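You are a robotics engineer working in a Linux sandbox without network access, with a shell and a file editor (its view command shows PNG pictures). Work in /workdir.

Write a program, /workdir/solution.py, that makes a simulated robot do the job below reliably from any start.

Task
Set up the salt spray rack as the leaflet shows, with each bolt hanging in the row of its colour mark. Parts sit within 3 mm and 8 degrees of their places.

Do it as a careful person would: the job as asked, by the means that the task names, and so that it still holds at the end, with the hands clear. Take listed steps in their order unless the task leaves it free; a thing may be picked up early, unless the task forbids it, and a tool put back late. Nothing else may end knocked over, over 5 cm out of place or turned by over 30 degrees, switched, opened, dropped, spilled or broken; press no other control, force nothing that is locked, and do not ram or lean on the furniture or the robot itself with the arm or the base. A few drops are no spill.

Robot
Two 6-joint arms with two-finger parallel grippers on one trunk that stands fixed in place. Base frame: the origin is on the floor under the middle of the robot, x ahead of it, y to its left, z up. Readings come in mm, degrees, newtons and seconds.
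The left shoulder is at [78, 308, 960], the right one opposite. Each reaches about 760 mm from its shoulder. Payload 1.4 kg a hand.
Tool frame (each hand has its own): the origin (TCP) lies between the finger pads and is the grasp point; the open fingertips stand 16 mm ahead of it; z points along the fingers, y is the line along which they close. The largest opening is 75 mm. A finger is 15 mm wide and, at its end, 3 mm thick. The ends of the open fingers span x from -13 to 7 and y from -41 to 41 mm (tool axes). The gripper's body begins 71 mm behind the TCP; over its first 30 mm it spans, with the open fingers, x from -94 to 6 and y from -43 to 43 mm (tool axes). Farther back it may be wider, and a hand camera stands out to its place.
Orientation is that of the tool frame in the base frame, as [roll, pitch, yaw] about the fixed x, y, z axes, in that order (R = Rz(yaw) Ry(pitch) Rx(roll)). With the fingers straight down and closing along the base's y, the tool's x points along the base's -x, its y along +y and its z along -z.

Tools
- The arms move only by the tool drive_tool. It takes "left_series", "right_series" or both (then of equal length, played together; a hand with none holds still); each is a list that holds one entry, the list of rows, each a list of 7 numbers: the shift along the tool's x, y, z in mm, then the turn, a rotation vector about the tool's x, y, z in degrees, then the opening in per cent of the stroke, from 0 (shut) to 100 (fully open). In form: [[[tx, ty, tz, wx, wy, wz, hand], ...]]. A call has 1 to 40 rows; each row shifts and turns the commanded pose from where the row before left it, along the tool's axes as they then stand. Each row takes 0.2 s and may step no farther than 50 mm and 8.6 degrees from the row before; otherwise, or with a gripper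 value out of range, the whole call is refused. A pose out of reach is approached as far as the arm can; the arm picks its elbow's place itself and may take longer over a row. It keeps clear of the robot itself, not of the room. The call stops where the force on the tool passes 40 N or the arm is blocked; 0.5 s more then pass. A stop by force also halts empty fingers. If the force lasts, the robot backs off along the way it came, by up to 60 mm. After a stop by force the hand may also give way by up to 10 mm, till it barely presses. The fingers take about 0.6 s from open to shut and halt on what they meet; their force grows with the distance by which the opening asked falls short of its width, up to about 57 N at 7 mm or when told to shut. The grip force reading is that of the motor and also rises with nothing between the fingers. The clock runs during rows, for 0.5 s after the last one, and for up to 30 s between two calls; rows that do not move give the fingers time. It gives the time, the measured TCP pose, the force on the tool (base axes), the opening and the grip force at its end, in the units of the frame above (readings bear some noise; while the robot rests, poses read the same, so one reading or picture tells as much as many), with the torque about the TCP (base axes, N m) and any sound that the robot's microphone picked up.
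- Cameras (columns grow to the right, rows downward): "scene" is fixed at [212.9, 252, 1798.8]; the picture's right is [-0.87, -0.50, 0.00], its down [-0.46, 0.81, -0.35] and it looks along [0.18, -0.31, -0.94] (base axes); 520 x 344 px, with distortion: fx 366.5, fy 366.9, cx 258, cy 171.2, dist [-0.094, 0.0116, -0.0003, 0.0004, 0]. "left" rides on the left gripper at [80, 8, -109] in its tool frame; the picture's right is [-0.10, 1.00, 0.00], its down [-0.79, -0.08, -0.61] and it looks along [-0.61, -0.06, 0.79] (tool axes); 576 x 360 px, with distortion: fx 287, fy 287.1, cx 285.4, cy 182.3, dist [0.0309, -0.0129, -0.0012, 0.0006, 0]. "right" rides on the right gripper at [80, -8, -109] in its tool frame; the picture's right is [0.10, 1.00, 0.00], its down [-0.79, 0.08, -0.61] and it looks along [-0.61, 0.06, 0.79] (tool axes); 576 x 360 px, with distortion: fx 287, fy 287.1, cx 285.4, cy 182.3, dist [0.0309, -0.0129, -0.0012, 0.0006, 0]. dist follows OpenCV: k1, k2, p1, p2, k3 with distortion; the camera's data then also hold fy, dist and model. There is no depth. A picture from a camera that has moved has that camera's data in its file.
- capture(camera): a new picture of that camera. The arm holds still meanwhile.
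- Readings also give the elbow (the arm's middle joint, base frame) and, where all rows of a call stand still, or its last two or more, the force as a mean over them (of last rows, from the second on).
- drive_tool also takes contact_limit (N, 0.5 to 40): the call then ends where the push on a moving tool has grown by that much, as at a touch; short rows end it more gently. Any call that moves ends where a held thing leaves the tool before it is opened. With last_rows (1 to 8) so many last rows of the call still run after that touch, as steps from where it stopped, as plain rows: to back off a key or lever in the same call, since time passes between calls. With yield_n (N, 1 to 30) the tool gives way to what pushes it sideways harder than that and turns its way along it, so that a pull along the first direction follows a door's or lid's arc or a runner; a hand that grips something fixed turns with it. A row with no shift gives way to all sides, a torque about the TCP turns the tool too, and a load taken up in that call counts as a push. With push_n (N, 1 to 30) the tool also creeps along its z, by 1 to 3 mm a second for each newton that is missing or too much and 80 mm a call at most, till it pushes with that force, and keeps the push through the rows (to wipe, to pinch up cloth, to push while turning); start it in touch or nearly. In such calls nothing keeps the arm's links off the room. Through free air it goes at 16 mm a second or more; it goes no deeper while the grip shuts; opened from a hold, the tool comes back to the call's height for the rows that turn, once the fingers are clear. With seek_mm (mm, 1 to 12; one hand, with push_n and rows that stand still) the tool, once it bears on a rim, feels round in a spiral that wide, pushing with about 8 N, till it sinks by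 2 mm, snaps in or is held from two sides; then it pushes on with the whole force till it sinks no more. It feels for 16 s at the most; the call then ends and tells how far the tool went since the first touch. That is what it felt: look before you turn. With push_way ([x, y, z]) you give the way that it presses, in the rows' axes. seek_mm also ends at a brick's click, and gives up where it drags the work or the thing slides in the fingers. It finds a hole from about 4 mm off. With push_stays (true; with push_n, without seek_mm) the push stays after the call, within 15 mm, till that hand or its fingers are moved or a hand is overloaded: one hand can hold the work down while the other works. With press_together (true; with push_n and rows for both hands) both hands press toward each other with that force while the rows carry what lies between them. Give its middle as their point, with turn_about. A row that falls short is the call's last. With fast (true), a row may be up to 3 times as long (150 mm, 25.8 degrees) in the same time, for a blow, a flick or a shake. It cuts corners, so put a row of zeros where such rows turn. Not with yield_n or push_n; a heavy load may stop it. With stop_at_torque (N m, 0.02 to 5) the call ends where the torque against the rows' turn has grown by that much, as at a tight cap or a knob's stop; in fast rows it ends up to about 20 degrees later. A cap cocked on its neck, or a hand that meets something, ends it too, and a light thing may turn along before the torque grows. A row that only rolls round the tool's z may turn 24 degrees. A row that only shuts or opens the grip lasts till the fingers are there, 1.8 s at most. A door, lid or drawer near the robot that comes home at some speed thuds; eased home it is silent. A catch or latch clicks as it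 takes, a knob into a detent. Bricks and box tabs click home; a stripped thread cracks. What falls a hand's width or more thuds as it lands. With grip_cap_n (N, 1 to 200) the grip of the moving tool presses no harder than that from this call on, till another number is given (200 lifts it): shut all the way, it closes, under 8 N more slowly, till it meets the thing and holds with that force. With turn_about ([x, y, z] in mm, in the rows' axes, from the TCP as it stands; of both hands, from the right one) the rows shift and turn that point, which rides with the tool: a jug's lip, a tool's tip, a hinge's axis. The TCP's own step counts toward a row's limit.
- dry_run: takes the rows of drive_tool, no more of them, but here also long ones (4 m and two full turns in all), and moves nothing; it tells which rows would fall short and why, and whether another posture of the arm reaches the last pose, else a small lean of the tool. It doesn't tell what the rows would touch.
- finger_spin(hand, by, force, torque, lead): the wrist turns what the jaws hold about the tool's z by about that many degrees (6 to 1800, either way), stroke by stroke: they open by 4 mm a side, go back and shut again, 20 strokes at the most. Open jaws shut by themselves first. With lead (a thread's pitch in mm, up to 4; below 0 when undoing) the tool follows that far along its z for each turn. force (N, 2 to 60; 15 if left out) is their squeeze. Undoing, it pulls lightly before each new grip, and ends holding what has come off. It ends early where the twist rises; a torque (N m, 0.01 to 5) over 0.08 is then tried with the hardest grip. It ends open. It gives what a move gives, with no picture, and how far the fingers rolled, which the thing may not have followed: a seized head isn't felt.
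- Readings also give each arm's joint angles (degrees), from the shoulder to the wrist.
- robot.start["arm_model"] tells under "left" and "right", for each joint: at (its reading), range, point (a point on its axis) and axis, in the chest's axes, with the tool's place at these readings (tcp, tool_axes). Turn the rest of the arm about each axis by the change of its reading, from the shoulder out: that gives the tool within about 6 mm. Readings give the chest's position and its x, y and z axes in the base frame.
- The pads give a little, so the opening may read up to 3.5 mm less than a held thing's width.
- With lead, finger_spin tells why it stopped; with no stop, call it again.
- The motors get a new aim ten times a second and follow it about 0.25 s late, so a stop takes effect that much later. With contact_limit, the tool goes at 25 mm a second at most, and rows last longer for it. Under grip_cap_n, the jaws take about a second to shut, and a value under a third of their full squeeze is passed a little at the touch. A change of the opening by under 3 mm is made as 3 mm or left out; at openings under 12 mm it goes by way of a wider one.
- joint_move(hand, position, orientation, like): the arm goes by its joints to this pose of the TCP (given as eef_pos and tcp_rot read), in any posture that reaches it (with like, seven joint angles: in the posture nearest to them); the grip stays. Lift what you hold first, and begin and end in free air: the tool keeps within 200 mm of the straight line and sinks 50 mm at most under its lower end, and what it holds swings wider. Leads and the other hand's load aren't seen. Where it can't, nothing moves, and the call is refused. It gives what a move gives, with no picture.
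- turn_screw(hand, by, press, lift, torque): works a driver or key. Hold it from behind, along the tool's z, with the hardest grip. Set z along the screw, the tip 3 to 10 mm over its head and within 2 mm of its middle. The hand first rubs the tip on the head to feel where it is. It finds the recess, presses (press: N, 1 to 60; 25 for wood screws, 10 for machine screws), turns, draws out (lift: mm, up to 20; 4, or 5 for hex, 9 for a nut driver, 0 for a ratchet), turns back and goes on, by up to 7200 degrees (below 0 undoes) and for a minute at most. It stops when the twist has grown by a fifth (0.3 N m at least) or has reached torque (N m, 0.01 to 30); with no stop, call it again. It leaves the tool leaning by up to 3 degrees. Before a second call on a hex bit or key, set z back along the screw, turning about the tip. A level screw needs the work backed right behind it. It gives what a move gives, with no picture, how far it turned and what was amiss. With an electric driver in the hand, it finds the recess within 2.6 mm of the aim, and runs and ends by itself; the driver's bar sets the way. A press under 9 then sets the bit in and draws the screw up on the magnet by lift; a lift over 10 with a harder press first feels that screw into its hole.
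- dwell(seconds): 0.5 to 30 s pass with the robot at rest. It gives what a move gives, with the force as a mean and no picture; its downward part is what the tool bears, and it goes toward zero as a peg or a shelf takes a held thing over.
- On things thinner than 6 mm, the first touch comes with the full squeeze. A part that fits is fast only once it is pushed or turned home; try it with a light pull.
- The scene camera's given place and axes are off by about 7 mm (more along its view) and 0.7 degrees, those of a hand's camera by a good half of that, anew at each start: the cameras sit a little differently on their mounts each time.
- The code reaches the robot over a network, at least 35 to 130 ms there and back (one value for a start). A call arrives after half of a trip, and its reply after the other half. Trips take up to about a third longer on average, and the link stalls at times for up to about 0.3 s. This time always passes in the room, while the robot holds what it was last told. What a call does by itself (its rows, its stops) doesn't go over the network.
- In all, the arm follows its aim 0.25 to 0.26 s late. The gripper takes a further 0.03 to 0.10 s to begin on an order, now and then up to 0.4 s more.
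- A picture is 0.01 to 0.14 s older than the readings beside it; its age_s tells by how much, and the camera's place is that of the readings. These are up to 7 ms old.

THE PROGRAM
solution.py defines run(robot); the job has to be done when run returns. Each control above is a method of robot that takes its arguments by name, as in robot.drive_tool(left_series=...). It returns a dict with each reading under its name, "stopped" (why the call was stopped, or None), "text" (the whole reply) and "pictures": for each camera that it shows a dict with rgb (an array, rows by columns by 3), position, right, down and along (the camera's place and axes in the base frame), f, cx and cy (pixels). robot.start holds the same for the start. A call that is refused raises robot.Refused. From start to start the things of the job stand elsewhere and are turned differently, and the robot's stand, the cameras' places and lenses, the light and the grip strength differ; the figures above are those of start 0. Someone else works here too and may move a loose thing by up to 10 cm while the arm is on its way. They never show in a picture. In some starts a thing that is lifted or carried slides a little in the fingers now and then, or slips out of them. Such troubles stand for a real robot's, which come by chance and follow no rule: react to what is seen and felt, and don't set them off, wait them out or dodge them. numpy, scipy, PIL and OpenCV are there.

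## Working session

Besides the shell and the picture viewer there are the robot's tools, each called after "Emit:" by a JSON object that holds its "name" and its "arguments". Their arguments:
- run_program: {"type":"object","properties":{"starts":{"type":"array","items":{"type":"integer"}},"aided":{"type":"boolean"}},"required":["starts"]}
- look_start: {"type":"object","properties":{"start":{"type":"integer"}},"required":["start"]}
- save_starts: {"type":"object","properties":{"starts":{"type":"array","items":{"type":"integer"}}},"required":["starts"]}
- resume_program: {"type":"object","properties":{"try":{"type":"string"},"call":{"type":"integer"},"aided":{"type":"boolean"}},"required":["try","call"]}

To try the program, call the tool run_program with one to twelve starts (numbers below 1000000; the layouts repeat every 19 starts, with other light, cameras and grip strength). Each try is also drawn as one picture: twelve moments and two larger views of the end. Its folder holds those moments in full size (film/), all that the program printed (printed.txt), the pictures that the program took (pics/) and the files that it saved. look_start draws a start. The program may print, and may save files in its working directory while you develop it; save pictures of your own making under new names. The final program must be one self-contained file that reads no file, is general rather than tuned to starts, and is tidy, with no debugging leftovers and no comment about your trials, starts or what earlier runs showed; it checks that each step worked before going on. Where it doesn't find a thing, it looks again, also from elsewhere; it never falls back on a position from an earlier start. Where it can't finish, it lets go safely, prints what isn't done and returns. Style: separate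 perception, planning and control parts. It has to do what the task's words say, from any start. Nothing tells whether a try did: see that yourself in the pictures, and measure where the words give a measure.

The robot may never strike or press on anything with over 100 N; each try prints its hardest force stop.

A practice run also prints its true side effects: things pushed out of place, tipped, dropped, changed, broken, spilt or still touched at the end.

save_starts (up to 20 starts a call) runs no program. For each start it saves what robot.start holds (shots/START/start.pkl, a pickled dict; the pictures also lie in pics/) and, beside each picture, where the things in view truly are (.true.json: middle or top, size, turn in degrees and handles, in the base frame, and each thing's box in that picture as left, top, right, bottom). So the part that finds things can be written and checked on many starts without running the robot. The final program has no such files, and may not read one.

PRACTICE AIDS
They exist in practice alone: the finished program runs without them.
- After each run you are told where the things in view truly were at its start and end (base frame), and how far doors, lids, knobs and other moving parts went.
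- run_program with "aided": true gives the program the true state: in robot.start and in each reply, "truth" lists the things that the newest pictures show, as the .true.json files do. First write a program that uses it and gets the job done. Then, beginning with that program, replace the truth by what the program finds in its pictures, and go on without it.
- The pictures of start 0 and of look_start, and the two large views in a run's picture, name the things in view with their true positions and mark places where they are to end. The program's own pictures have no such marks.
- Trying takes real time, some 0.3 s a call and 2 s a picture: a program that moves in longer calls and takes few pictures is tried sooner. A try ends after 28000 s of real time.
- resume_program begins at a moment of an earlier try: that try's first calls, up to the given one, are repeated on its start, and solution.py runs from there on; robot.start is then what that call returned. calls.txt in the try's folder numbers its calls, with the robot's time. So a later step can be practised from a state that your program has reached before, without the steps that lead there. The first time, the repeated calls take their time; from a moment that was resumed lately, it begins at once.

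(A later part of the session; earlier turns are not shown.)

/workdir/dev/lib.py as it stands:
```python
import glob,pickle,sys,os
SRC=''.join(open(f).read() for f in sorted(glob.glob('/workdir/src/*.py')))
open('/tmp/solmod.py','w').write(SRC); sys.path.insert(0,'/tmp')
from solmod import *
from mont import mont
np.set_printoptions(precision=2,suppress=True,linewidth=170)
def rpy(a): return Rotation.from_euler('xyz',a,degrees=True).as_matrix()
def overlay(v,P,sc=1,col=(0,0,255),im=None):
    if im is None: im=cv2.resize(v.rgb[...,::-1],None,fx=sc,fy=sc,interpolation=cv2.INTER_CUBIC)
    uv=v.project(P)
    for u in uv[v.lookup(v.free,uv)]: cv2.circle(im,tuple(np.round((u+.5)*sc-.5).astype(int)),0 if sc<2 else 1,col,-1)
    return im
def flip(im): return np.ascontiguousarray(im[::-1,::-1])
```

```bash
cd /workdir/runs/016_start102; grep -n "STEP a yellow" log.txt | head -3; awk '/STEP a yellow/{f=1} f' log.txt | grep -vE "^    reach|lower|seen|arrive" | cut -c1-170 | head -190
```

```text
512:STEP a yellow bolt (34, 47.0, 781.7) try 1
536:STEP a yellow bolt (-34, 47.0, 781.7) try 1
651:STEP a yellow bolt (-34, 47.0, 781.7) try 2
STEP a yellow bolt (34, 47.0, 781.7) try 1
  hop 10.8 take 3.8 direct 10.8 arm -1 width 24.0 at 55.0 tilt 10 skew 0 goal
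  hop 5.5 take 2.4 direct 5.5 arm -1 width 24.0 at 55.0 tilt 20 skew 0 goal
    look 151 r t 811.6 0.63 949 [-0.46  0.28 -0.48  0.03  0.15  0.01]
    refit bolt 0.66 87 [ 0.24 -0.36 -0.05 -0.04 -0.09  1.29]
    at grip [ 1.03 -0.79 -1.32] [-0.31 -0.56 -0.01]
    gripped 23.5 50.7
    look 152 r t 816.5 0.59 946 [-0.26 -0.19 -0.16 -0.06  0.1   0.01]
    inspect  0.62 0.67 63 0.6 [-0.39 -1.38  0.15  0.99 -0.48 -0.68] [-1.29 -1.36  0.79  1.   -1.56 -0.93]
    look 153 r t 818.2 0.63 964 [-0.49  0.34 -0.28 -0.09  0.16  0.13]
    inspect  0.67 0.69 62 0.9 [-0.21 -0.08  0.18  0.17 -0.33  0.01] [ 0.14 -0.15  0.6   0.44  1.7   0.19]
    look 154 r t 825.4 0.59 390 [ 0.55 -0.18 -0.17 -0.05 -0.08  0.08]
    inspect  0.66 0.68 62 0.5 [-0.04  0.01  0.02  0.02 -0.05  0.01] [-0.9  -0.11  0.68  0.4  -0.75  0.4 ]
    refit base 0.63 175 [-0.05 -0.06  0.09  0.01  0.01  0.06]
    hover 4.7 [-0.26 -2.03 58.13 -0.44  0.37 -0.09]
    look 155 r t 835.6 0.62 433 [-0.55  0.37  0.24  0.09  0.06  0.08]
    refit bolt 0.65 59 [ 0.16  0.28  0.17  0.14 -0.4  -0.8 ]
    placed [0.27 0.91]
STEP a yellow bolt (-34, 47.0, 781.7) try 1
  hop 11.9 take 5.9 direct 11.9 arm -1 width 27.7 at 55.0 tilt 10 skew 0 goal
    look 156 r t 839.8 0.69 641 [ 0.18  0.37 -0.15 -0.06 -0.07  0.01]
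    refit bolt 0.55 58 [ 0.36 -0.08  0.05  0.06 -0.31  0.25]
    at grip [-0.04  0.28 -0.06] [ 0.16 -0.06 -0.19]
    gripped 26.5 51.3
    look 157 r t 844.8 0.73 392 [ 0.19  0.   -0.02 -0.05 -0.01 -0.09]
    inspect SLID 0.16 0.43 51 22.5 [-0.25 -0.05 -0.06  0.02 -0.02 -0.06] [-30.23  -0.61 -18.22   0.77 -36.96  -0.09]
    look 158 r t 846.8 0.72 512 [ 0.07  0.21  0.02 -0.03 -0.05  0.07]
    inspect SLID 0.48 0.65 36 4.3 [-0.01 -0.35  0.17 -0.07  0.29 -0.03] [ 3.73 -0.47  6.11 -0.09  6.93  0.05]
    look 159 r t 854.2 0.62 743 [-0.72  0.76 -1.14  0.15  0.14  0.03]
    inspect  0.72 0.75 31 0.3 [0.02 0.04 0.01 0.   0.   0.  ] [ 1.02  0.04 -1.    0.03  0.14  0.14]
    refit base 0.7 230 [0.02 0.15 0.   0.   0.   0.04]
    hover 3.5 [-1.59 -0.5  55.19 -0.11  0.6   0.17]
    look 160 r t 858.3 0.57 731 [-1.37  0.4   0.48 -0.2  -0.14  0.19]
    inspect  0.74 0.74 31 0.1 [-0.05  0.05 -0.05 -0.08  0.01  0.17] [ 0.17 -0.11 -0.21  0.01  0.09  0.28]
    look 161 r t 862.8 0.47 706 [-0.3  -0.41 -0.31 -0.14 -0.09 -0.02]
    inspect  0.75 0.74 31 0.2 [-0.08 -0.09 -0.05  0.05  0.06 -0.01] [-0.46 -0.09  0.77  0.04  0.25  0.06]
    look 162 r t 867.4 0.5 700 [-0.48  0.02  0.05  0.04 -0.15 -0.01]
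    inspect  0.74 0.75 31 0.1 [-0. -0.  0.  0.  0.  0.] [-0.44 -0.07  0.73  0.02  0.1   0.1 ]
    look 163 r t 872.0 0.48 705 [-0.41 -0.16  0.01 -0.03 -0.09  0.01]
    inspect  0.75 0.75 31 0.2 [-0. -0.  0.  0.  0.  0.] [-0.32 -0.06  0.7   0.04  0.16  0.08]
    look 164 r t 876.7 0.51 702 [-0.42 -0.01 -0.04  0.02 -0.06 -0.02]
    inspect  0.75 0.75 31 0.1 [-0.01 -0.   -0.    0.    0.   -0.  ] [-0.29 -0.02  0.61  0.06  0.16  0.  ]
    look 165 r t 881.2 0.44 675 [ 0.13 -0.13 -0.25 -0.02 -0.03 -0.  ]
    inspect  0.75 0.75 31 0.2 [ 0.   -0.    0.01  0.    0.    0.  ] [-0.32 -0.06  0.72  0.04  0.16  0.07]
    look 166 r t 885.8 0.5 698 [-0.43  0.21 -0.1   0.02 -0.06  0.03]
    inspect  0.75 0.75 31 0.1 [-0.01 -0.   -0.    0.    0.   -0.  ] [-0.37 -0.02  0.58  0.07  0.08 -0.02]
    look 167 r t 890.5 0.57 712 [ 0.15 -0.27  0.35  0.01 -0.01 -0.08]
    inspect  0.75 0.75 31 0.1 [-0.01 -0.   -0.    0.    0.   -0.  ] [-0.39  0.03  0.58  0.09  0.06 -0.12]
    look 168 r t 894.8 0.45 664 [ 0.3   0.31 -0.21  0.07 -0.03  0.01]
    inspect  0.75 0.75 31 0.1 [-0. -0.  0.  0.  0. -0.] [-0.35 -0.    0.56  0.07  0.06 -0.05]
    look 169 r t 899.5 0.58 702 [-1.24  0.79 -0.13 -0.02  0.1   0.21]
    inspect  0.75 0.75 31 0.1 [-0. -0.  0.  0.  0.  0.] [-0.35 -0.02  0.59  0.06  0.09 -0.01]
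    look 170 r t 904.0 0.44 708 [ 0.01 -0.24  0.2  -0.06 -0.08 -0.02]
    inspect  0.75 0.75 31 0.2 [ 0.   -0.    0.01  0.    0.    0.  ] [-0.3  -0.06  0.77  0.05  0.21  0.03]
    look 171 r t 908.7 0.47 716 [-0.96  0.69 -0.56 -0.03  0.12  0.15]
    inspect  0.75 0.75 31 0.1 [-0.   -0.01  0.    0.    0.   -0.  ] [-0.35 -0.01  0.59  0.08  0.08 -0.08]
    look 172 r t 913.6 0.58 690 [-0.17  0.54  0.68  0.14 -0.14  0.04]
    inspect  0.73 0.74 31 0.1 [-0. -0.  0.  0.  0. -0.] [-0.35 -0.01  0.59  0.07  0.08 -0.07]
    look 173 r t 917.9 0.43 671 [ 0.62 -0.46 -0.03 -0.1  -0.09 -0.03]
    inspect  0.75 0.75 31 0.2 [ 0.   -0.01  0.01  0.    0.   -0.  ] [-0.35  0.    0.75  0.08  0.17 -0.1 ]
    look 174 r t 922.6 0.6 689 [ 0.67 -0.73 -0.22  0.03 -0.01 -0.19]
    inspect  0.73 0.75 31 0.1 [-0. -0. -0.  0.  0. -0.] [-0.44  0.03  0.66  0.08  0.06 -0.17]
    look 175 r t 926.9 0.57 706 [-0.72  0.25  0.22  0.01 -0.06  0.06]
    inspect  0.75 0.75 31 0.1 [-0.01 -0.   -0.    0.    0.   -0.  ] [-0.44  0.03  0.6   0.08  0.03 -0.12]
    look 176 r t 930.6 0.59 767 [ 0.03  0.42 -0.42  0.15  0.   -0.04]
    inspect  0.74 0.74 31 0.1 [-0.01 -0.01  0.04  0.03  0.03 -0.01] [-0.21 -0.    0.57  0.07  0.2  -0.04]
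    look 177 r t 940.6 0.64 425 [-0.06  0.19  0.02 -0.03 -0.18  0.15]
    inspect  0.67 0.66 31 0.3 [0.01 0.   0.02 0.   0.   0.  ] [-0.42 -0.12  1.15  0.04  0.27  0.16]
    refit base 0.76 270 [-0.18  0.25 -0.01  0.02 -0.01  0.04]
    hover 0.0 [ 0.26 -0.28 40.82 -0.22 -0.11  0.24]
    look 178 r t 958.6 0.63 383 [-0.2   0.3   0.05 -0.   -0.05  0.05]
    refit bolt 0.29 50 [ 0.74  0.39  0.03  0.26  0.75 -0.68]
the bolt does not show where it was set down
a yellow bolt: the bolt does not go into its place
STEP a yellow bolt (-34, 47.0, 781.7) try 2
    look 179 r t 963.1 0.6 849 [-0.21  0.36 -0.93 -0.03 -0.07 -0.14]
    look 180 r t 965.8 0.62 1146 [ 0.05  0.13 -0.71 -0.1  -0.08 -0.04]
    look 181 r t 968.4 0.63 1246 [-0.52  0.68 -0.51 -0.02  0.04  0.09]
    look 182 r t 971.4 0.59 716 [-0.25  0.94 -0.58 -0.02 -0.13  0.09]
    look 183 r t 974.4 0.58 680 [-0.59 -0.2   0.57 -0.15 -0.06 -0.03]
    refit nut 0.71 274 [-0.32  0.34  0.05  0.17 -0.01 -1.12]
    refit nut 0.71 121 [-0.09  0.37 -0.09 -0.16  0.   -0.76]
    refit deck 0.7 1246 [ 0.4  -0.32  0.27  0.09  0.21  0.04]
    refit bolt 0.59 139 [ 0.01 -0.34 -0.09  0.11  0.27  1.6 ]
    refit bolt 0.63 158 [ 0.08 -0.28 -0.05  0.06  0.05  0.6 ]
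    refit bolt 0.62 134 [-0.48  0.33  0.25  0.31  0.37  0.35]
    refit bolt 0.14 106 [ 1.24  2.   -0.12 -1.39  0.46 -4.19]
    refit bolt 0.2 267 [ 1.31  2.45 -0.46 -0.58  0.51 -1.26]
    refit bolt 0.18 196 [ 1.18 -1.19 -0.84  0.26  1.74  6.18]
    refit bolt 0.14 310 [-0.24  1.43  3.08  1.6  -0.35  4.9 ]
    refit bolt 0.14 107 [ 1.61  1.35 -0.04 -1.07  1.22  3.8 ]
    refit bolt 0.08 51 [ 0.51 -1.    0.56  0.54 -0.23 -0.81]
    refit bolt 0.22 35 [-0.72 -0.1  -0.2   0.63 -1.12  1.13]
    refit bolt 0.15 91 [ -0.42  -0.84   0.2    0.98   0.34 -10.22]
    refit bolt 0.21 87 [-1.26  1.04 -1.1  -1.25 -2.06 27.4 ]
    refit bolt 0.03 51 [ 0.09  0.08  0.02 -0.09  0.1   0.35]
STEP a yellow bolt (-34, 47.0, 781.7) try 3
    look 184 r t 987.4 0.61 408 [ 0.16  0.69  0.59  0.19 -0.01  0.07]
    look 185 r t 989.9 0.59 768 [-0.47 -0.24  0.05 -0.04  0.05  0.13]
    look 186 r t 992.2 0.62 910 [ 0.31  0.12  0.84  0.12 -0.15  0.01]
    look 187 r t 995.7 0.63 640 [-0.77 -0.08  0.41 -0.12 -0.02  0.11]
    look 188 r t 997.9 0.65 811 [-0.56  0.46 -0.16  0.06  0.09  0.12]
    refit tube 0.77 199 [ 0.52  0.05 -0.26 -0.08 -0.19  0.01]
    refit bolt 0.69 338 [-0.07 -0.24  0.39 -0.22 -0.25 -0.01]
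    refit nut 0.53 133 [ 0.11  0.01  0.04 -0.12  0.17 -0.42]
    refit nut 0.62 197 [ 0.2  -0.06 -0.23 -0.16  0.55 -0.25]
    refit bolt 0.16 242 [ 1.26  1.62  0.45 -1.74  1.61 17.12]
    refit bolt 0.32 21 [-0.24  0.61  0.33 -0.98 -0.13 -7.65]
    refit bolt 0.19 121 [ -0.07   1.48   0.11  -1.06  -0.47 -20.63]
    refit bolt 0.26 71 [-2.38  0.26  0.67 -1.53  1.16 10.93]
    refit bolt 0.16 237 [-0.01  1.78 -0.05 -1.64  0.74  1.53]
    refit bolt 0.1 258 [-1.19  0.09 -0.72  0.14 -2.29 14.09]
    refit bolt 0.18 175 [ 1.2   0.39  0.11 -0.29  1.24 13.8 ]
    refit bolt 0.12 238 [-0.01 -0.45 -0.46  1.73 -1.64 -8.77]
    refit bolt 0.12 229 [-0.58 -0.63 -0.6   1.67 -1.72  6.29]
    refit bolt 0.16 213 [-0.48  1.04  0.08  0.05 -0.22 -5.72]
STEP a yellow bolt (-34, 47.0, 781.7) try 4
    look 189 l t 1011.5 0.48 1003 [-0.26  0.17  0.28  0.05  0.07 -0.05]
    look 190 l t 1014.4 0.3 982 [0. 0. 0. 0. 0. 0.]
    look 191 l t 1018.0 0.53 420 [-0.17  0.27  0.52 -0.01 -0.03  0.07]
    look 192 l t 1021.8 0.52 1149 [ 0.66  0.12 -0.2  -0.05 -0.17 -0.02]
    look 193 l t 1025.1 0.51 959 [-0.73  0.44  0.07  0.07  0.07 -0.09]
    look 194 l t 1028.2 0.58 242 [-0.18  0.04 -0.46 -0.15  0.14  0.1 ]
    look 195 r t 1034.8 0.57 475 [ 0.03  0.27 -0.14  0.06 -0.02  0.01]
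    look 196 r t 1037.4 0.65 1144 [-0.3   0.2  -0.07 -0.07  0.12  0.06]
    look 197 r t 1040.1 0.51 542 [-0.59  0.41 -0.47  0.04  0.2  -0.02]
    look 198 r t 1043.0 0.66 804 [ 0.08  0.13 -0.07  0.07 -0.09  0.06]
    look 199 r t 1045.5 0.63 673 [ 0.26 -0.54  0.44  0.11 -0.13 -0.05]
    look 200 r t 1047.7 0.69 409 [-0.29  0.01 -0.29  0.07  0.06  0.  ]
    look 201 r t 1051.6 0.6 514 [ 0.26  0.67  0.59  0.17 -0.13  0.02]
    look 202 r t 1056.2 0.64 1288 [-0.35  0.52  0.09 -0.04 -0.17  0.08]
    look 203 r t 1058.9 0.65 478 [-0.58  0.34  0.21  0.04  0.11  0.01]
    look 204 r t 1062.0 0.61 982 [-0.73  0.43 -0.05  0.04  0.18  0.12]
    refit tube 0.72 175 [-0.91 -0.21 -0.18  0.08  0.31 -0.02]
    refit funnel 0.53 734 [ 0.09 -0.03 -0.07  0.02 -0.19  0.  ]
    refit bolt 0.71 303 [-0.54 -0.13  0.17 -0.37  0.74  0.05]
    refit bolt 0.66 362 [-0.04  0.03  0.1   0.2   0.29 -0.72]
    refit nut 0.75 235 [-0.04 -0.27 -0.03  0.08  0.03  0.13]
    refit nut 0.75 223 [-0.13 -0.1   0.23 -0.3  -0.49 -0.71]
    refit deck 0.67 1202 [ 0.19 -0.06 -0.08  0.04 -0.13  0.06]
    refit bolt 0.56 142 [-0.13  0.1   0.08  0.1   0.17 -0.89]
    refit bolt 0.58 163 [-0.79  0.16  0.13  0.11  0.94 -0.42]
    refit bolt 0.63 101 [-0.    0.1   0.08  0.38  0.54  0.15]
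    refit bolt 0.2 336 [ 0.15  1.17 -0.24 -2.83 -0.35 -2.47]
    refit bolt 0.19 283 [ 1.85 -0.45 -0.72  0.96  1.69 -4.52]
    refit bolt 0.19 251 [  1.1   -0.21   0.29   1.1    2.03 -12.16]
    refit bolt 0.18 297 [  0.6   -0.46   0.35   0.89   2.87 -14.89]
    refit bolt 0.18 342 [ 0.17  1.11 -0.06 -1.37  0.28 19.33]
    refit bolt 0.1 379 [ -0.88  -0.5   -0.37  -0.08  -2.61 -30.14]
    refit bolt 0.13 308 [-0.23 -0.36  1.3   1.35 -0.78 -5.9 ]
    refit bolt 0.16 334 [-0.59 -0.16 -0.35  1.34 -0.28  0.25]
    refit bolt 0.16 232 [-0.44  0.26  0.01 -0.31 -0.34 -8.91]
    refit bolt 0.12 263 [ 0.66 -0.39  0.08  0.32  0.26 -2.53]
STEP a yellow bolt (-34, 47.0, 781.7) try 5
    look 205 r t 1083.1 0.78 185 [-0.34 -0.45 -0.29 -0.07  0.07 -0.03]
    look 206 r t 1085.0 0.67 207 [-0.37  0.08 -0.17  0.03  0.08  0.06]
    look 207 r t 1087.2 0.64 394 [ 0.12 -0.68  0.44  0.05 -0.1  -0.01]
    look 208 r t 1089.5 0.7 400 [-1.29 -0.38 -0.46  0.15  0.29  0.01]
    look 209 r t 1091.8 0.62 499 [ 0.19  0.73 -0.31 -0.04  0.09  0.07]
    refit tube 0.77 418 [-0.06 -0.46  0.04 -0.31  0.03  0.02]
    refit bolt 0.29 101 [-0.19 -0.01  0.35 -1.62 -0.08 -0.86]
    refit bolt 0.36 37 [ 1.75 -0.01 -0.18  1.16  0.15  0.41]
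    refit bolt 0.27 96 [ 0.06  0.05  0.7  -0.55 -1.33  9.98]
    refit bolt 0.15 150 [-0.31 -2.08  0.26  0.53 -1.14 -4.81]
    refit bolt 0.11 245 [ -1.02  -0.75  -0.3    0.75  -2.03 -29.02]
    refit bolt 0.15 185 [  0.32  -0.24  -0.43   1.55   1.02 -21.89]
    refit bolt 0.12 285 [ 1.58 -0.02 -0.45 -0.61  2.23 28.54]
    refit bolt 0.1 297 [ 2.32  0.73 -0.28 -0.47  1.17 28.89]
STEP a yellow bolt (-34, 47.0, 781.7) try 6
    look 210 r t 1099.5 0.65 214 [-0.72  0.03 -0.47  0.02  0.17  0.06]
    look 211 r t 1101.6 0.67 383 [-0.13 -0.19 -0.74 -0.06  0.09  0.08]
    look 212 r t 1103.7 0.66 929 [-0.18  0.34 -0.22 -0.04  0.13  0.06]
    look 213 r t 1106.3 0.77 244 [-0.42 -0.47 -0.15 -0.03  0.07 -0.02]
    look 214 r t 1110.2 0.66 180 [-0.05 -0.51  0.1  -0.06  0.05 -0.05]
    refit tube 0.75 323 [ 0.16 -0.09  0.14  0.21 -0.09 -0.01]
    refit bolt 0.71 184 [-0.06 -0.2  -0.22  0.21 -0.25  0.28]
    refit bolt 0.33 68 [ -0.63  -2.17  -1.75   2.08  -1.88 -10.94]
    refit bolt 0.3 33 [ 1.17 -0.29  0.05  0.35  0.1  -1.82]
    refit bolt 0.32 42 [ 3.12 -1.36 -0.1  -0.04  1.01 -1.23]
    refit bolt 0.37 40 [-1.09  0.4   0.06 -0.7  -0.34  1.38]
    refit bolt 0.33 66 [-0.91 -2.08 -1.76  1.84 -2.12 18.13]
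    refit bolt 0.07 166 [ 0.83 -0.31 -0.16 -0.48  1.6   4.02]
    refit bolt 0.08 175 [ 0.99 -0.38  0.19  1.06 -0.38 -4.92]
    refit bolt 0.12 179 [-0.79 -0.14 -0.16 -0.63 -1.79 14.78]
    refit bolt 0.14 205 [-0.37  0.3   0.26 -2.13 -0.58  9.64]
    refit bolt 0.16 222 [-0.5   0.44  0.31  0.33 -1.52 11.64]
STEP a yellow bolt (-34, 47.0, 781.7) try 7
    look 215 l t 1123.6 0.54 950 [-0.1   0.26 -0.25  0.07  0.    0.04]
    look 216 l t 1126.8 0.56 986 [ 0.72 -0.28 -0.3  -0.15 -0.22 -0.05]
    look 217 l t 1129.8 0.59 165 [-0.29  0.17  0.02 -0.02  0.04  0.1 ]
```

```bash
cd /workdir/dev; cat show.py | head -50; python show.py 016_start102 156 157 158 159 160 177 178 180 181; cd ../runs/016_start102; sed -n 545,575p log.txt | cut -c1-170
```

```text
from lib import *
KN={k.name:k for k in KINDS}
def load(run,n):
    d=pickle.load(open(f'/workdir/runs/{run}/v{n:03d}.pkl','rb'))
    v=View(dict(rgb=cv2.imdecode(d['rgb'],1),f=d['focal'][0],fy=d['focal'][1],cx=d['centre'][0],cy=d['centre'][1],right=d['R'][:,0],down=d['R'][:,1],along=d['R'][:,2],position=d['p']))
    v.mount=Pose(*d['mount']); v.tool=v.pose@v.mount.inv(); v.opening=d['opening']; v.board=Pose(*d['board'])
    v.free&=~v.cover([Body(hand_shape(d['opening']),v.tool)],3)
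    v.parts=[Part(KN[n],Pose(R,p)) for n,R,p in d['parts']]
    return v
def crop(v,bodies,centre=None,half=(70,70),sc=4,both=True):
    raw=cv2.resize(v.rgb[...,::-1],None,fx=sc,fy=sc,interpolation=cv2.INTER_CUBIC); im=raw.copy()
    for b in bodies: overlay(v,b.edges(v.pose.p)[0],sc,im=im)
    c=v.project(v.tool(vec(0,0,30)) if centre is None else centre).astype(int)
    c=np.clip(c,half,np.array([576,360])-half)
    cut=lambda a:flip(a[(c[1]-half[1])*sc:(c[1]+half[1])*sc,(c[0]-half[0])*sc:(c[0]+half[0])*sc])
    return np.vstack([cut(raw),cut(im)]) if both else cut(im)
if __name__=='__main__':
    run=sys.argv[1]; ims=[]; full='-f' in sys.argv
    for n in [int(a) for a in sys.argv[2:] if a[0]!='-']:
        v=load(run,n); bodies=v.parts+[Body(base_shape(),v.board)]
        if full:
            im=cv2.resize(v.rgb[...,::-1],None,fx=1.,fy=1.)
            if '-r' not in sys.argv:
                for b in bodies: overlay(v,b.edges(v.pose.p)[0],1,im=im)
            im=flip(im)
        else: im=crop(v,bodies,half=(45,55))
        cv2.putText(im,str(n),(4,18),0,.6,(0,255,255),2); ims.append(im)
    k=3 if full else 5
    while len(ims)%k and len(ims)>k: ims.append(0*ims[0])
    cv2.imwrite('/workdir/v/a.png',np.vstack([np.hstack(ims[i:i+k]) for i in range(0,len(ims),k)]))
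    reach [-2.58 -1.77  2.05 -0.59  0.63  0.04]
    look 158 r t 846.8 0.72 512 [ 0.07  0.21  0.02 -0.03 -0.05  0.07]
    inspect SLID 0.48 0.65 36 4.3 [-0.01 -0.35  0.17 -0.07  0.29 -0.03] [ 3.73 -0.47  6.11 -0.09  6.93  0.05]
    look 159 r t 854.2 0.62 743 [-0.72  0.76 -1.14  0.15  0.14  0.03]
    inspect  0.72 0.75 31 0.3 [0.02 0.04 0.01 0.   0.   0.  ] [ 1.02  0.04 -1.    0.03  0.14  0.14]
    refit base 0.7 230 [0.02 0.15 0.   0.   0.   0.04]
    hover 3.5 [-1.59 -0.5  55.19 -0.11  0.6   0.17]
    lower 42 [-0.72 -0.66 45.12 -0.05  0.19 -0.01] [0.0, 0.8, 2.4]
    lower 32.1 [ 0.96 -1.32 44.17 -0.73 -0.93  0.52] [-1.9, 1.6, 4.3]
    look 160 r t 858.3 0.57 731 [-1.37  0.4   0.48 -0.2  -0.14  0.19]
    inspect  0.74 0.74 31 0.1 [-0.05  0.05 -0.05 -0.08  0.01  0.17] [ 0.17 -0.11 -0.21  0.01  0.09  0.28]
      seen 0 [-0.32 -1.13 46.67 -0.89 -1.11  0.53]
    lower 42 [-1.19  2.21 48.04 -0.02  0.03  0.52] [-0.6, 3.5, 3.5]
    lower 35.0 [ 0.6   1.89 47.71  0.03 -0.7   0.39] [-2.6, -1.4, 4.3]
    look 161 r t 862.8 0.47 706 [-0.3  -0.41 -0.31 -0.14 -0.09 -0.02]
    inspect  0.75 0.74 31 0.2 [-0.08 -0.09 -0.05  0.05  0.06 -0.01] [-0.46 -0.09  0.77  0.04  0.25  0.06]
      seen 1 [ 0.37  1.44 49.21 -0.12 -0.86  0.41]
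    lower 42 [-0.21 -0.62 49.84 -0.01  0.48 -0.37] [-0.8, 0.8, 3.3]
    lower 36.8 [ 0.1  -0.09 49.46 -0.08  0.06 -0.13] [-1.4, 0.8, 5.2]
    look 162 r t 867.4 0.5 700 [-0.48  0.02  0.05  0.04 -0.15 -0.01]
    inspect  0.74 0.75 31 0.1 [-0. -0.  0.  0.  0.  0.] [-0.44 -0.07  0.73  0.02  0.1   0.1 ]
      seen 2 [-0.23 -0.03 49.52 -0.04 -0.09 -0.14]
    lower 42 [ 0.15 -0.45 50.1  -0.01  0.49 -0.17] [-1.2, 2.6, 4.3]
    lower 37.1 [ 0.5  -0.31 49.82  0.    0.14 -0.12] [-0.9, 1.7, 4.5]
    look 163 r t 872.0 0.48 705 [-0.41 -0.16  0.01 -0.03 -0.09  0.01]
    inspect  0.75 0.75 31 0.2 [-0. -0.  0.  0.  0.  0.] [-0.32 -0.06  0.7   0.04  0.16  0.08]
      seen 3 [ 0.18 -0.5  49.83 -0.03  0.05 -0.11]
    lower 42 [-0.08 -0.98 50.15 -0.11  0.21 -0.14] [-1.0, 0.3, 3.6]
    lower 37.1 [ 0.04 -0.16 49.74 -0.08 -0.03  0.09] [-1.2, 1.9, 4.9]
    look 164 r t 876.7 0.51 702 [-0.42 -0.01 -0.04  0.02 -0.06 -0.02]
    inspect  0.75 0.75 31 0.1 [-0.01 -0.   -0.    0.    0.   -0.  ] [-0.29 -0.02  0.61  0.06  0.16  0.  ]
```

View /workdir/v/a.png

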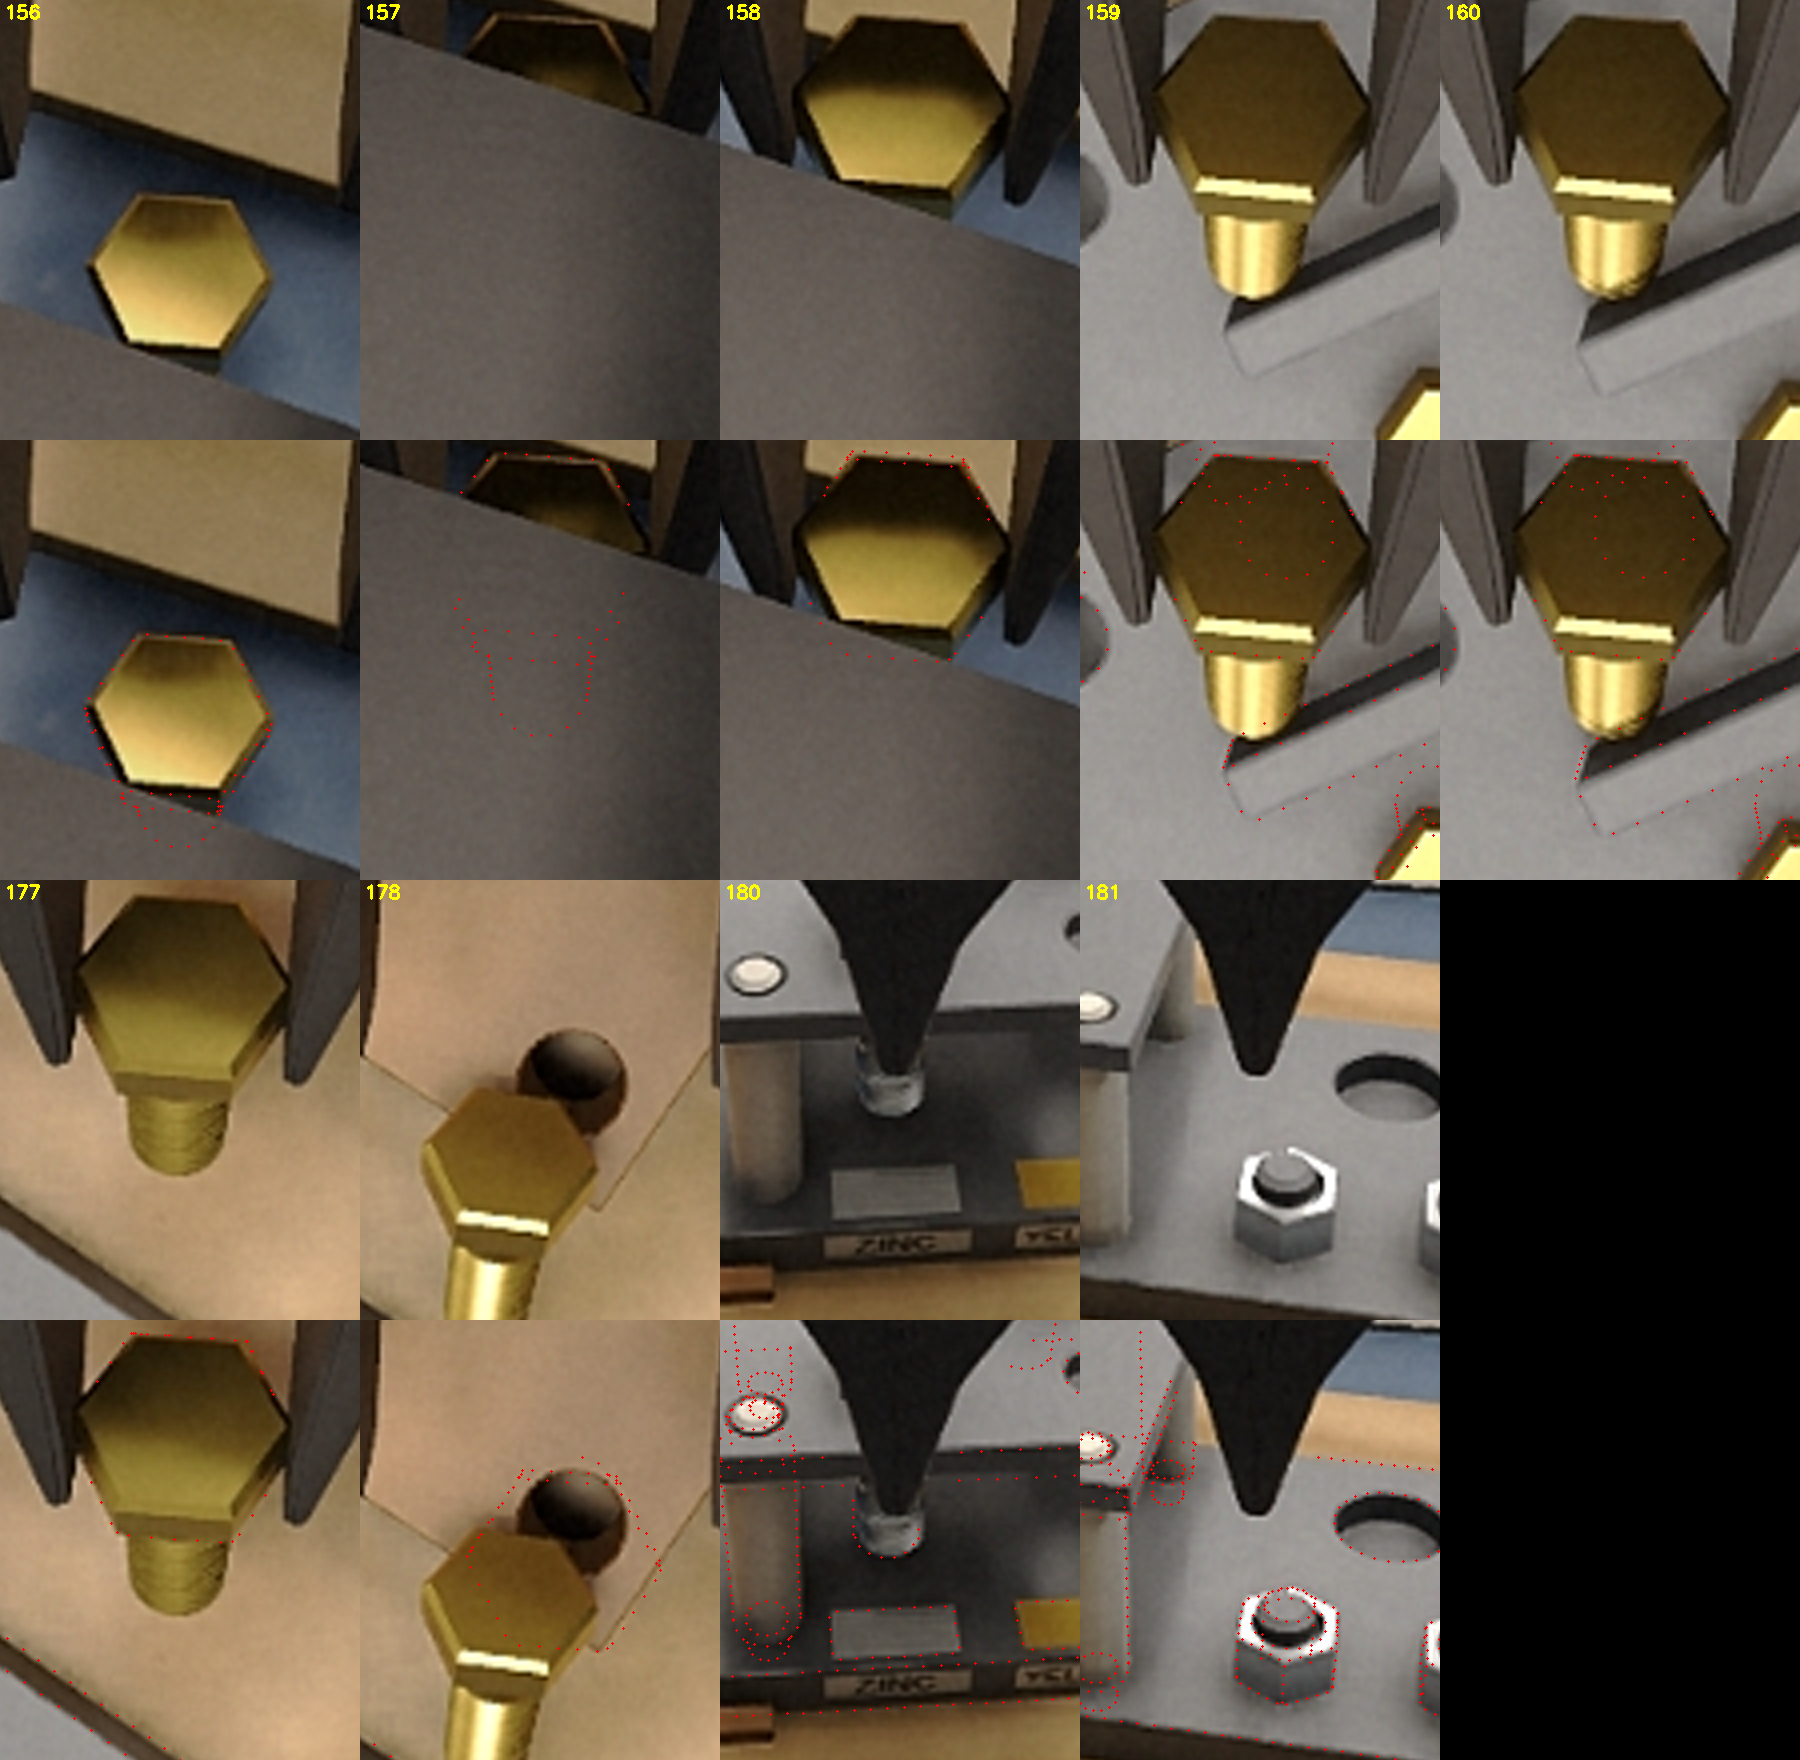

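```bash
cd /workdir/dev; cat x6.py; python x6.py 016_start102 15 -174 777 45; cat ../src/e_detect.py
```

```text
from show import *
import glob
run=sys.argv[1]; P=vec(*map(float,sys.argv[2:5])); half=int(sys.argv[5]) if len(sys.argv)>5 else 45
n=len(glob.glob(f'/workdir/runs/{run}/v*.pkl')); ims=[]
for k in range(1,n+1):
    v=load(run,k)
    if v.sees(P) and norm(v.pose.p-P)<480:
        h=int(np.clip(half*287/norm(v.pose.p-P),25,110)); c=np.clip(v.project(P).astype(int),h,np.array([576,360])-h)
        im=flip(cv2.resize(v.rgb[c[1]-h:c[1]+h,c[0]-h:c[0]+h,::-1],(120,120))); cv2.putText(im,str(k),(2,14),0,.5,(0,255,255),2); ims.append(im)
ims=ims[:60]
while len(ims)%12: ims.append(0*ims[0])
cv2.imwrite('/workdir/v/a.png',np.vstack([np.hstack(ims[i:i+12]) for i in range(0,len(ims),12)]))


# ======================================================================================
# Perception: finding the loose things
# ======================================================================================

def colours_at(view, points, screens=()):
    """Pixel colours of the points that are in sight."""
    seen = view.sees(points)
    for body in screens:
        seen[seen] = ~body.hides(points[seen], view.pose.p)
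    return view.lookup(view.rgb, view.project(points[seen])).astype(float)


def grid(x0, x1, y0, y1, z, cell):
    xs, ys = np.meshgrid(np.arange(x0, x1 + 1e-6, cell), np.arange(y0, y1 + 1e-6, cell), indexing='ij')
    return np.dstack([xs, ys, np.full_like(xs, z)])


def redness(rgb):
    return np.log((rgb[..., 0] + 20) / (rgb[..., 1] + 20))


def find_leaflet(views, board):
    """The leaflet as a body, found by its outline behind the board; None if it doesn't show."""
    shape, best = leaflet_shape(), (0, None)
    places = board(grid(LEAFLET_X - 28, LEAFLET_X + 28, -180, 180, 0, 4).reshape(-1, 3))
    for yaw in np.arange(-12, 13, 1.5):
        turn, rating = board.R @ rot([0, 0, yaw]), 0
        points, steps = shape.points[::2] @ turn.T, shape.tangents[::2] @ turn.T
        for view in views:
            pixels = view.project(points + places[:, None])
            normals = view.normals(points + places.mean(0), steps)[1]
            rating = rating + ((view.contrast(view.lookup(view.tensor, pixels), normals)[0] - .15)
                               * view.lookup(view.free, pixels)).sum(1)
        best = max(best, (rating.max(), Pose(turn, places[rating.argmax()])), key=lambda option: option[0])
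    if best[1] is None:
        return None
    fit = fit_body(shape, best[1], views, information((5, 5, .3), (.1, .1, 1.5)))
    return Body(shape, fit.pose) if fit.share > .3 and fit.matched > 25 else None


def find_cloth(views, board, fixtures):
    """The orange cloth as a body: the space that looks redder than the wood from every side."""
    wood = [colours_at(view, board(grid(-100, 120, -390, 390, BOARD_Z, 15).reshape(-1, 3)), fixtures) for view in views]
    level = np.median(redness(np.vstack(wood)))
    floor = board(grid(*TABLE, TABLE_Z, 6).reshape(-1, 3)).reshape(-1, int((TABLE[3] - TABLE[2]) / 6) + 1, 3)
    cells = floor + np.arange(4, 65, 6)[:, None, None, None] * UP
    seen, red = np.zeros(cells.shape[:3]), np.zeros(cells.shape[:3])
    for view in views:
        on_wood = view.cover([fixtures[1]])
        mask = (redness(view.rgb.astype(np.float32)) > level + np.where(on_wood, .22, 0)).astype(np.uint8)
        mask = cv2.morphologyEx(mask, cv2.MORPH_CLOSE, np.ones((7, 7), np.uint8))
        pixels = view.project(cells)
        seen += view.lookup(view.free, pixels)
        red += view.lookup(view.free & (mask > 0), pixels)
    filled = np.logical_and.accumulate((seen >= 2) & (red >= .9 * seen), axis=0)
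    count, labels, stats, _ = cv2.connectedComponentsWithStats(
        cv2.morphologyEx(filled[2].astype(np.uint8), cv2.MORPH_OPEN, np.ones((5, 5), np.uint8)))
    if count < 2 or stats[1:, cv2.CC_STAT_AREA].max() < 100:
        return None
    patch = cv2.dilate((labels == 1 + stats[1:, cv2.CC_STAT_AREA].argmax()).astype(np.uint8), np.ones((5, 5), np.uint8))
    points = np.vstack([cells[filled & (patch > 0)], floor[filled[0] & (patch > 0)]])
    ways = np.vstack([circle(1, z, 14) for z in (-1, .3, 1.5)])
    return Body(Shape().solid(points[np.unique((points @ ways.T).argmax(0))]), Pose())


class Clues:
    """The edges in a view that the known bodies do not explain; busy bodies carry patterns of their own."""

    BINS = 8

    def __init__(self, view, plain, busy):
        self.view = view
        points, steps = visible_edges(view, plain, busy)
        known = np.zeros(view.free.shape, np.uint8)
        ends = np.stack([view.project(points - steps / 2), view.project(points + steps / 2)], 1)
        cv2.polylines(known, list(ends[(ends > -1e3).all((1, 2))].round().astype(np.int32)), False, 1, 4)
        normals = circle(1, 0, 2 * self.BINS)[:self.BINS].astype(np.float32)
        self.edges = np.dstack([view.contrast(view.tensor, normal)[0] * (known == 0) for normal in normals])
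        self.open = view.free & view.cover(plain, -3) & ~view.cover(busy, 3)
        near = cv2.dilate(self.edges, np.ones((5, 5), np.uint8))
        chance = np.where(self.open[..., None], .3, cv2.blur(near, (41, 41)) + .2) * np.where(known, .3, 1)[..., None]
        self.score = ((near - chance) * view.free[..., None]).astype(np.float32)
        self.marked = cv2.morphologyEx(((self.edges.max(2) > .55) & self.open).astype(np.uint8), cv2.MORPH_CLOSE,
                                       cv2.getStructuringElement(cv2.MORPH_ELLIPSE, (19, 19)))

    def explain(self, body):
        cover = self.view.cover([body], 2)
        self.open &= ~cover
        self.edges[cover], self.score[cover] = 0, -.1

    def _read(self, layers, pixels, normals):
        bins = np.round(np.arctan2(normals[..., 1], normals[..., 0]) * self.BINS / np.pi).astype(int) % self.BINS
        return layers.take(cell_index(pixels[..., 1], pixels[..., 0], layers.shape) * self.BINS + bins)

    def rate(self, points, steps, shifts):
        """How well the edge samples meet unexplained edges, for each of their shifts."""
        pixels, normals, weight = self.view.normals(points, steps)
        slopes = self.view.project(points[:, None] + np.eye(3)) - pixels[:, None]
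        return weight @ self._read(self.score, pixels[:, None] + shifts @ slopes, normals[:, None])

    def support(self, body, screens):
        """The amount of the body's edges that lies on unexplained edges, and their whole amount."""
        pixels, normals, weight = self.view.normals(*body.edges(self.view.pose.p, screens))
        weight = weight * self.view.lookup(self.view.free, pixels)
        return vec(weight @ self._read(self.edges, pixels, normals), weight.sum())


def likely_spots(clues, ground):
    """Places where the views agree that something stands, as (agreement, place), the clearest first."""
    heights = ground.heights[::2, ::2]
    cells = np.argwhere((heights > TABLE_Z - 1) & (heights < DECK_Z + 10))
    floor = np.column_stack([ground.CORNER + cells * 2 * ground.CELL, heights[tuple(cells.T)]])
    agreement = np.zeros(heights.shape, np.float32)
    for rise in (10, 25, 50):
        seen, marked = 1., 0.
        for clue in clues:
            pixels = clue.view.project(floor + rise * UP)
            seen = seen + clue.view.lookup(clue.open, pixels)
            marked = marked + clue.view.lookup(clue.open * clue.marked, pixels)
        agreement[tuple(cells.T)] += np.maximum(marked / seen - .35, 0)
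    agreement = cv2.GaussianBlur(agreement, (0, 0), 2)
    peaks = np.argwhere((agreement > .04) & (agreement == cv2.dilate(agreement, np.ones((9, 9), np.uint8))))
    return sorted(((agreement[tuple(peak)], ground.CORNER + peak * 2 * ground.CELL) for peak in peaks),
                  key=lambda spot: -spot[0])


def resting_places(kind, turn, spots, ground):
    """Where the part's middle lies when it rests over those of the spots that bear it in this attitude."""
    skin = (kind.skin - kind.middle) @ turn.T
    skin = skin[skin[:, 2] < skin[:, 2].min() + (60 if kind is TUBE else 22)]
    skin = skin[::1 + len(skin) // 70]
    gaps = ground.gap(np.moveaxis(np.pad(spots, ((0, 0), (0, 1))).T[:, :, None] + skin.T[:, None], 0, -1))
    lowest = gaps.min(1)
    touching = gaps < lowest[:, None] + 2.5
    borne = (touching @ (1. * (skin @ circle(1, 0, 6).T > -4))).all(1) & (-lowest > TABLE_Z) & (-lowest < DECK_Z + 70)
    return np.column_stack([spots, -lowest])[borne]


def guess_pose(kind, spot, clues, ground):
    """The best rough pose of a part that covers a spot, with its rating."""
    offsets, best = grid(-60, 60, -60, 60, 0, 3).reshape(-1, 3)[:, :2], (0, None)
    for turn in kind.rests:
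        axis = turn[:2, 2] * kind.length * .4
        along = np.clip(offsets @ axis / (axis @ axis + 1e-6), -1, 1)
        near = norm(offsets - along[:, None] * axis) < (50 if kind is DECK else 26 if kind is FUNNEL else 19)
        places = resting_places(kind, turn, offsets[near] + spot, ground)
        if len(places) > 1:
            centre = np.median(places, 0)
            body = Body(kind.shape, Pose(turn, centre - turn @ kind.middle))
            rating = sum(2 * clue.rate(*(array[::2] for array in body.edges(clue.view.pose.p)), places - centre)
                         for clue in clues)
            if rating.max() > best[0]:
                best = (rating.max(), body.pose.shifted(places[rating.argmax()] - centre))
    return best


def tube_way_round(pose, views):
    """The tube's pose with z toward its open end: the scale's rings run nearer to that end."""
    def ring(view, height):
        eye = pose.inv()(view.pose.p)
        arc = circle(15.5, 0, 48, phase=np.degrees(np.arctan2(eye[1], eye[0])))[np.arange(-5, 6)]
        points = pose(arc + (height + np.arange(-4.5, 4.6, .5))[:, None, None] * UP)
        levels = cv2.remap(view.rgb[..., 0].astype(np.float32), view.project(points).astype(np.float32), None,
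                           cv2.INTER_LINEAR).mean(1)
        return (np.minimum(levels[:-10], levels[10:]) - levels[5:-5]).max() if view.sees(points).all() else np.nan

    depths = np.array([[ring(view, height) for height in (74, 11)] for view in views])
    top, foot = np.nansum(depths, 0) / (np.isfinite(depths).sum(0) + 1e-6)
    return pose @ Pose(rot([180, 0, 0]), (0, 0, TUBE.length)) if foot > top + 1.5 else pose


def identify(spot, kinds, clues, ground, screens):
    """The part that explains a spot best, how sure that is (1 is sure enough) and its merit."""
    middle = vec(*spot, 20 - ground.gap(vec(*spot, 0)))
    clues = sorted((clue for clue in clues if clue.view.sees(middle)),
                   key=lambda clue: norm(clue.view.pose.p - middle) / (clue.view.sees(middle + circle(25, 0, 6)).mean() + .1))
    best = (None, 0., 0.)
    for kind in kinds if len(clues) > 1 else ():
        rating, pose = guess_pose(kind, spot, clues[:4], ground)
        if rating > 25:
            fit = fit_body(kind.shape, pose, [clue.view for clue in clues[:6]], information(5, 10), screens, (5, 4, 3, 3, 2, 2))
            part = Part(kind, fit.pose)
            met, whole = sum(clue.support(part, screens) for clue in clues[:6])
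            if fit.share * (met - .2 * whole) > best[2]:
                sure = min(fit.share / .38, met / (whole + 10) / .35, fit.matched / 85)
                best = (part, sure, fit.share * (met - .2 * whole))
    if best[0] is not None and best[0].kind is TUBE:
        best[0].pose = tube_way_round(best[0].pose, [clue.view for clue in clues])
    return best


def find_parts(views, wanted, plain, busy, ground):
    """Searches the views for a list of kinds: gives the parts found and the places that need a closer look."""
    clues = [Clues(view, plain, busy) for view in views]
    kinds, found, doubts, tried = [kind for kind in KINDS if kind in wanted], [], [], []
    spots = likely_spots(clues, ground)
    while spots and len(tried) < 12 + len(wanted):
        agreement, spot = spots.pop(0)
        if agreement < .3 and all(sum(part.kind is kind for _, part in found) >= wanted.count(kind) for kind in kinds):
            break
        if all(norm(spot - other) > 14 for other in tried):
            part, sure, merit = identify(spot, kinds, clues, ground, plain + busy + [part for _, part in found])
            if sure >= 1:
                found.append((merit, part))
                for clue in clues:
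                    clue.explain(part)
                spots = likely_spots(clues, ground)
            else:
                tried.append(spot)
                doubts.append((sure + agreement, vec(*spot, 15 - ground.gap(vec(*spot, 0)))))
    found.sort(key=lambda item: -item[0])
    parts = [part for kind in kinds for part in [part for _, part in found if part.kind is kind][:wanted.count(kind)]]
    return parts, [place for _, place in sorted(doubts, key=lambda doubt: -doubt[0])]


def levelled(part, ground):
    """The pose of a part, set right if it very nearly rests on level ground."""
    kind, axis = part.kind, part.pose.axis
    tilt = kind.poises[abs(kind.poises - angle(axis, UP)).argmin()]
    levels = ground.gap(part.pose(kind.skin) * [1, 1, 0])
    if abs(tilt - angle(axis, UP)) > (9 if np.ptp(levels) < 1 else 4 * (tilt == 0)):
        return part.pose
    lying = Pose(attitude(np.degrees(np.arctan2(axis[1], axis[0])), tilt, 30))
    turn = align(axis, lying.axis) @ part.pose.R
    if tilt % 180 and kind.period:
        turns = (lying @ kind.alike).R
        turn = turns[norm(turn_of(turns @ turn.T)).argmin()]
    pose = Pose(turn, part.middle - turn @ kind.middle)
    gap = ground.gap(pose(kind.skin)).min()
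    return pose.shifted(-gap * UP) if abs(gap) < 4 else part.pose


def tone(views, body, board, screens):
    """Yellowness and brightness of a body, beside those of the board's wood in the same pictures."""
    wood, tones = board(grid(-100, 120, -390, 390, BOARD_Z, 15).reshape(-1, 3)), []
    for view in views:
        middle = np.vstack(body.hulls()).mean(0)
        nearer = [other for other in screens if isinstance(other, Part) and other is not body
                  and norm(other.middle - view.pose.p) < norm(middle - view.pose.p) - 15]
        own = view.rgb[view.cover([body], -2) & view.free & ~view.cover(nearer)].astype(float)
        reference = colours_at(view, wood, screens)
        if len(own) > 60 and len(reference) > 10:
            r, g, b = (np.log(own + 8) - np.log(np.median(reference, 0) + 8)).T
            tones.append((np.median((r + g) / 2 - b), np.median(g)))
    return np.median(tones, 0) if tones else None


def sort_by_tone(tones, finishes, typical):
    """The finish of each tone, such that each of the listed finishes is given once at the most."""
    costs = np.reshape([norm(seen - typical[finish]) ** 2 for seen in tones for finish in finishes], (len(tones), len(finishes)))
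    return {index: finishes[choice] for index, choice in zip(*linear_sum_assignment(costs))}
```

View /workdir/v/a.png

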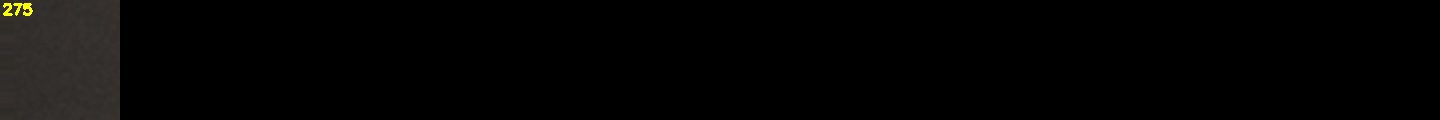

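```bash
cd /workdir/dev; sed -i 's/for k in range(1,n+1):/for k in range(int(sys.argv[6]) if len(sys.argv)>6 else 1,n+1):/; s/(120,120)/(200,200)/; s/ims=ims\[:60\]/ims=ims[:24]/; s/%12/%8/; s/i+12/i+8/; s/len(ims),12/len(ims),8/' x6.py; python x6.py 016_start102 375 -159 777 50 178
```

```text
(no output)
```

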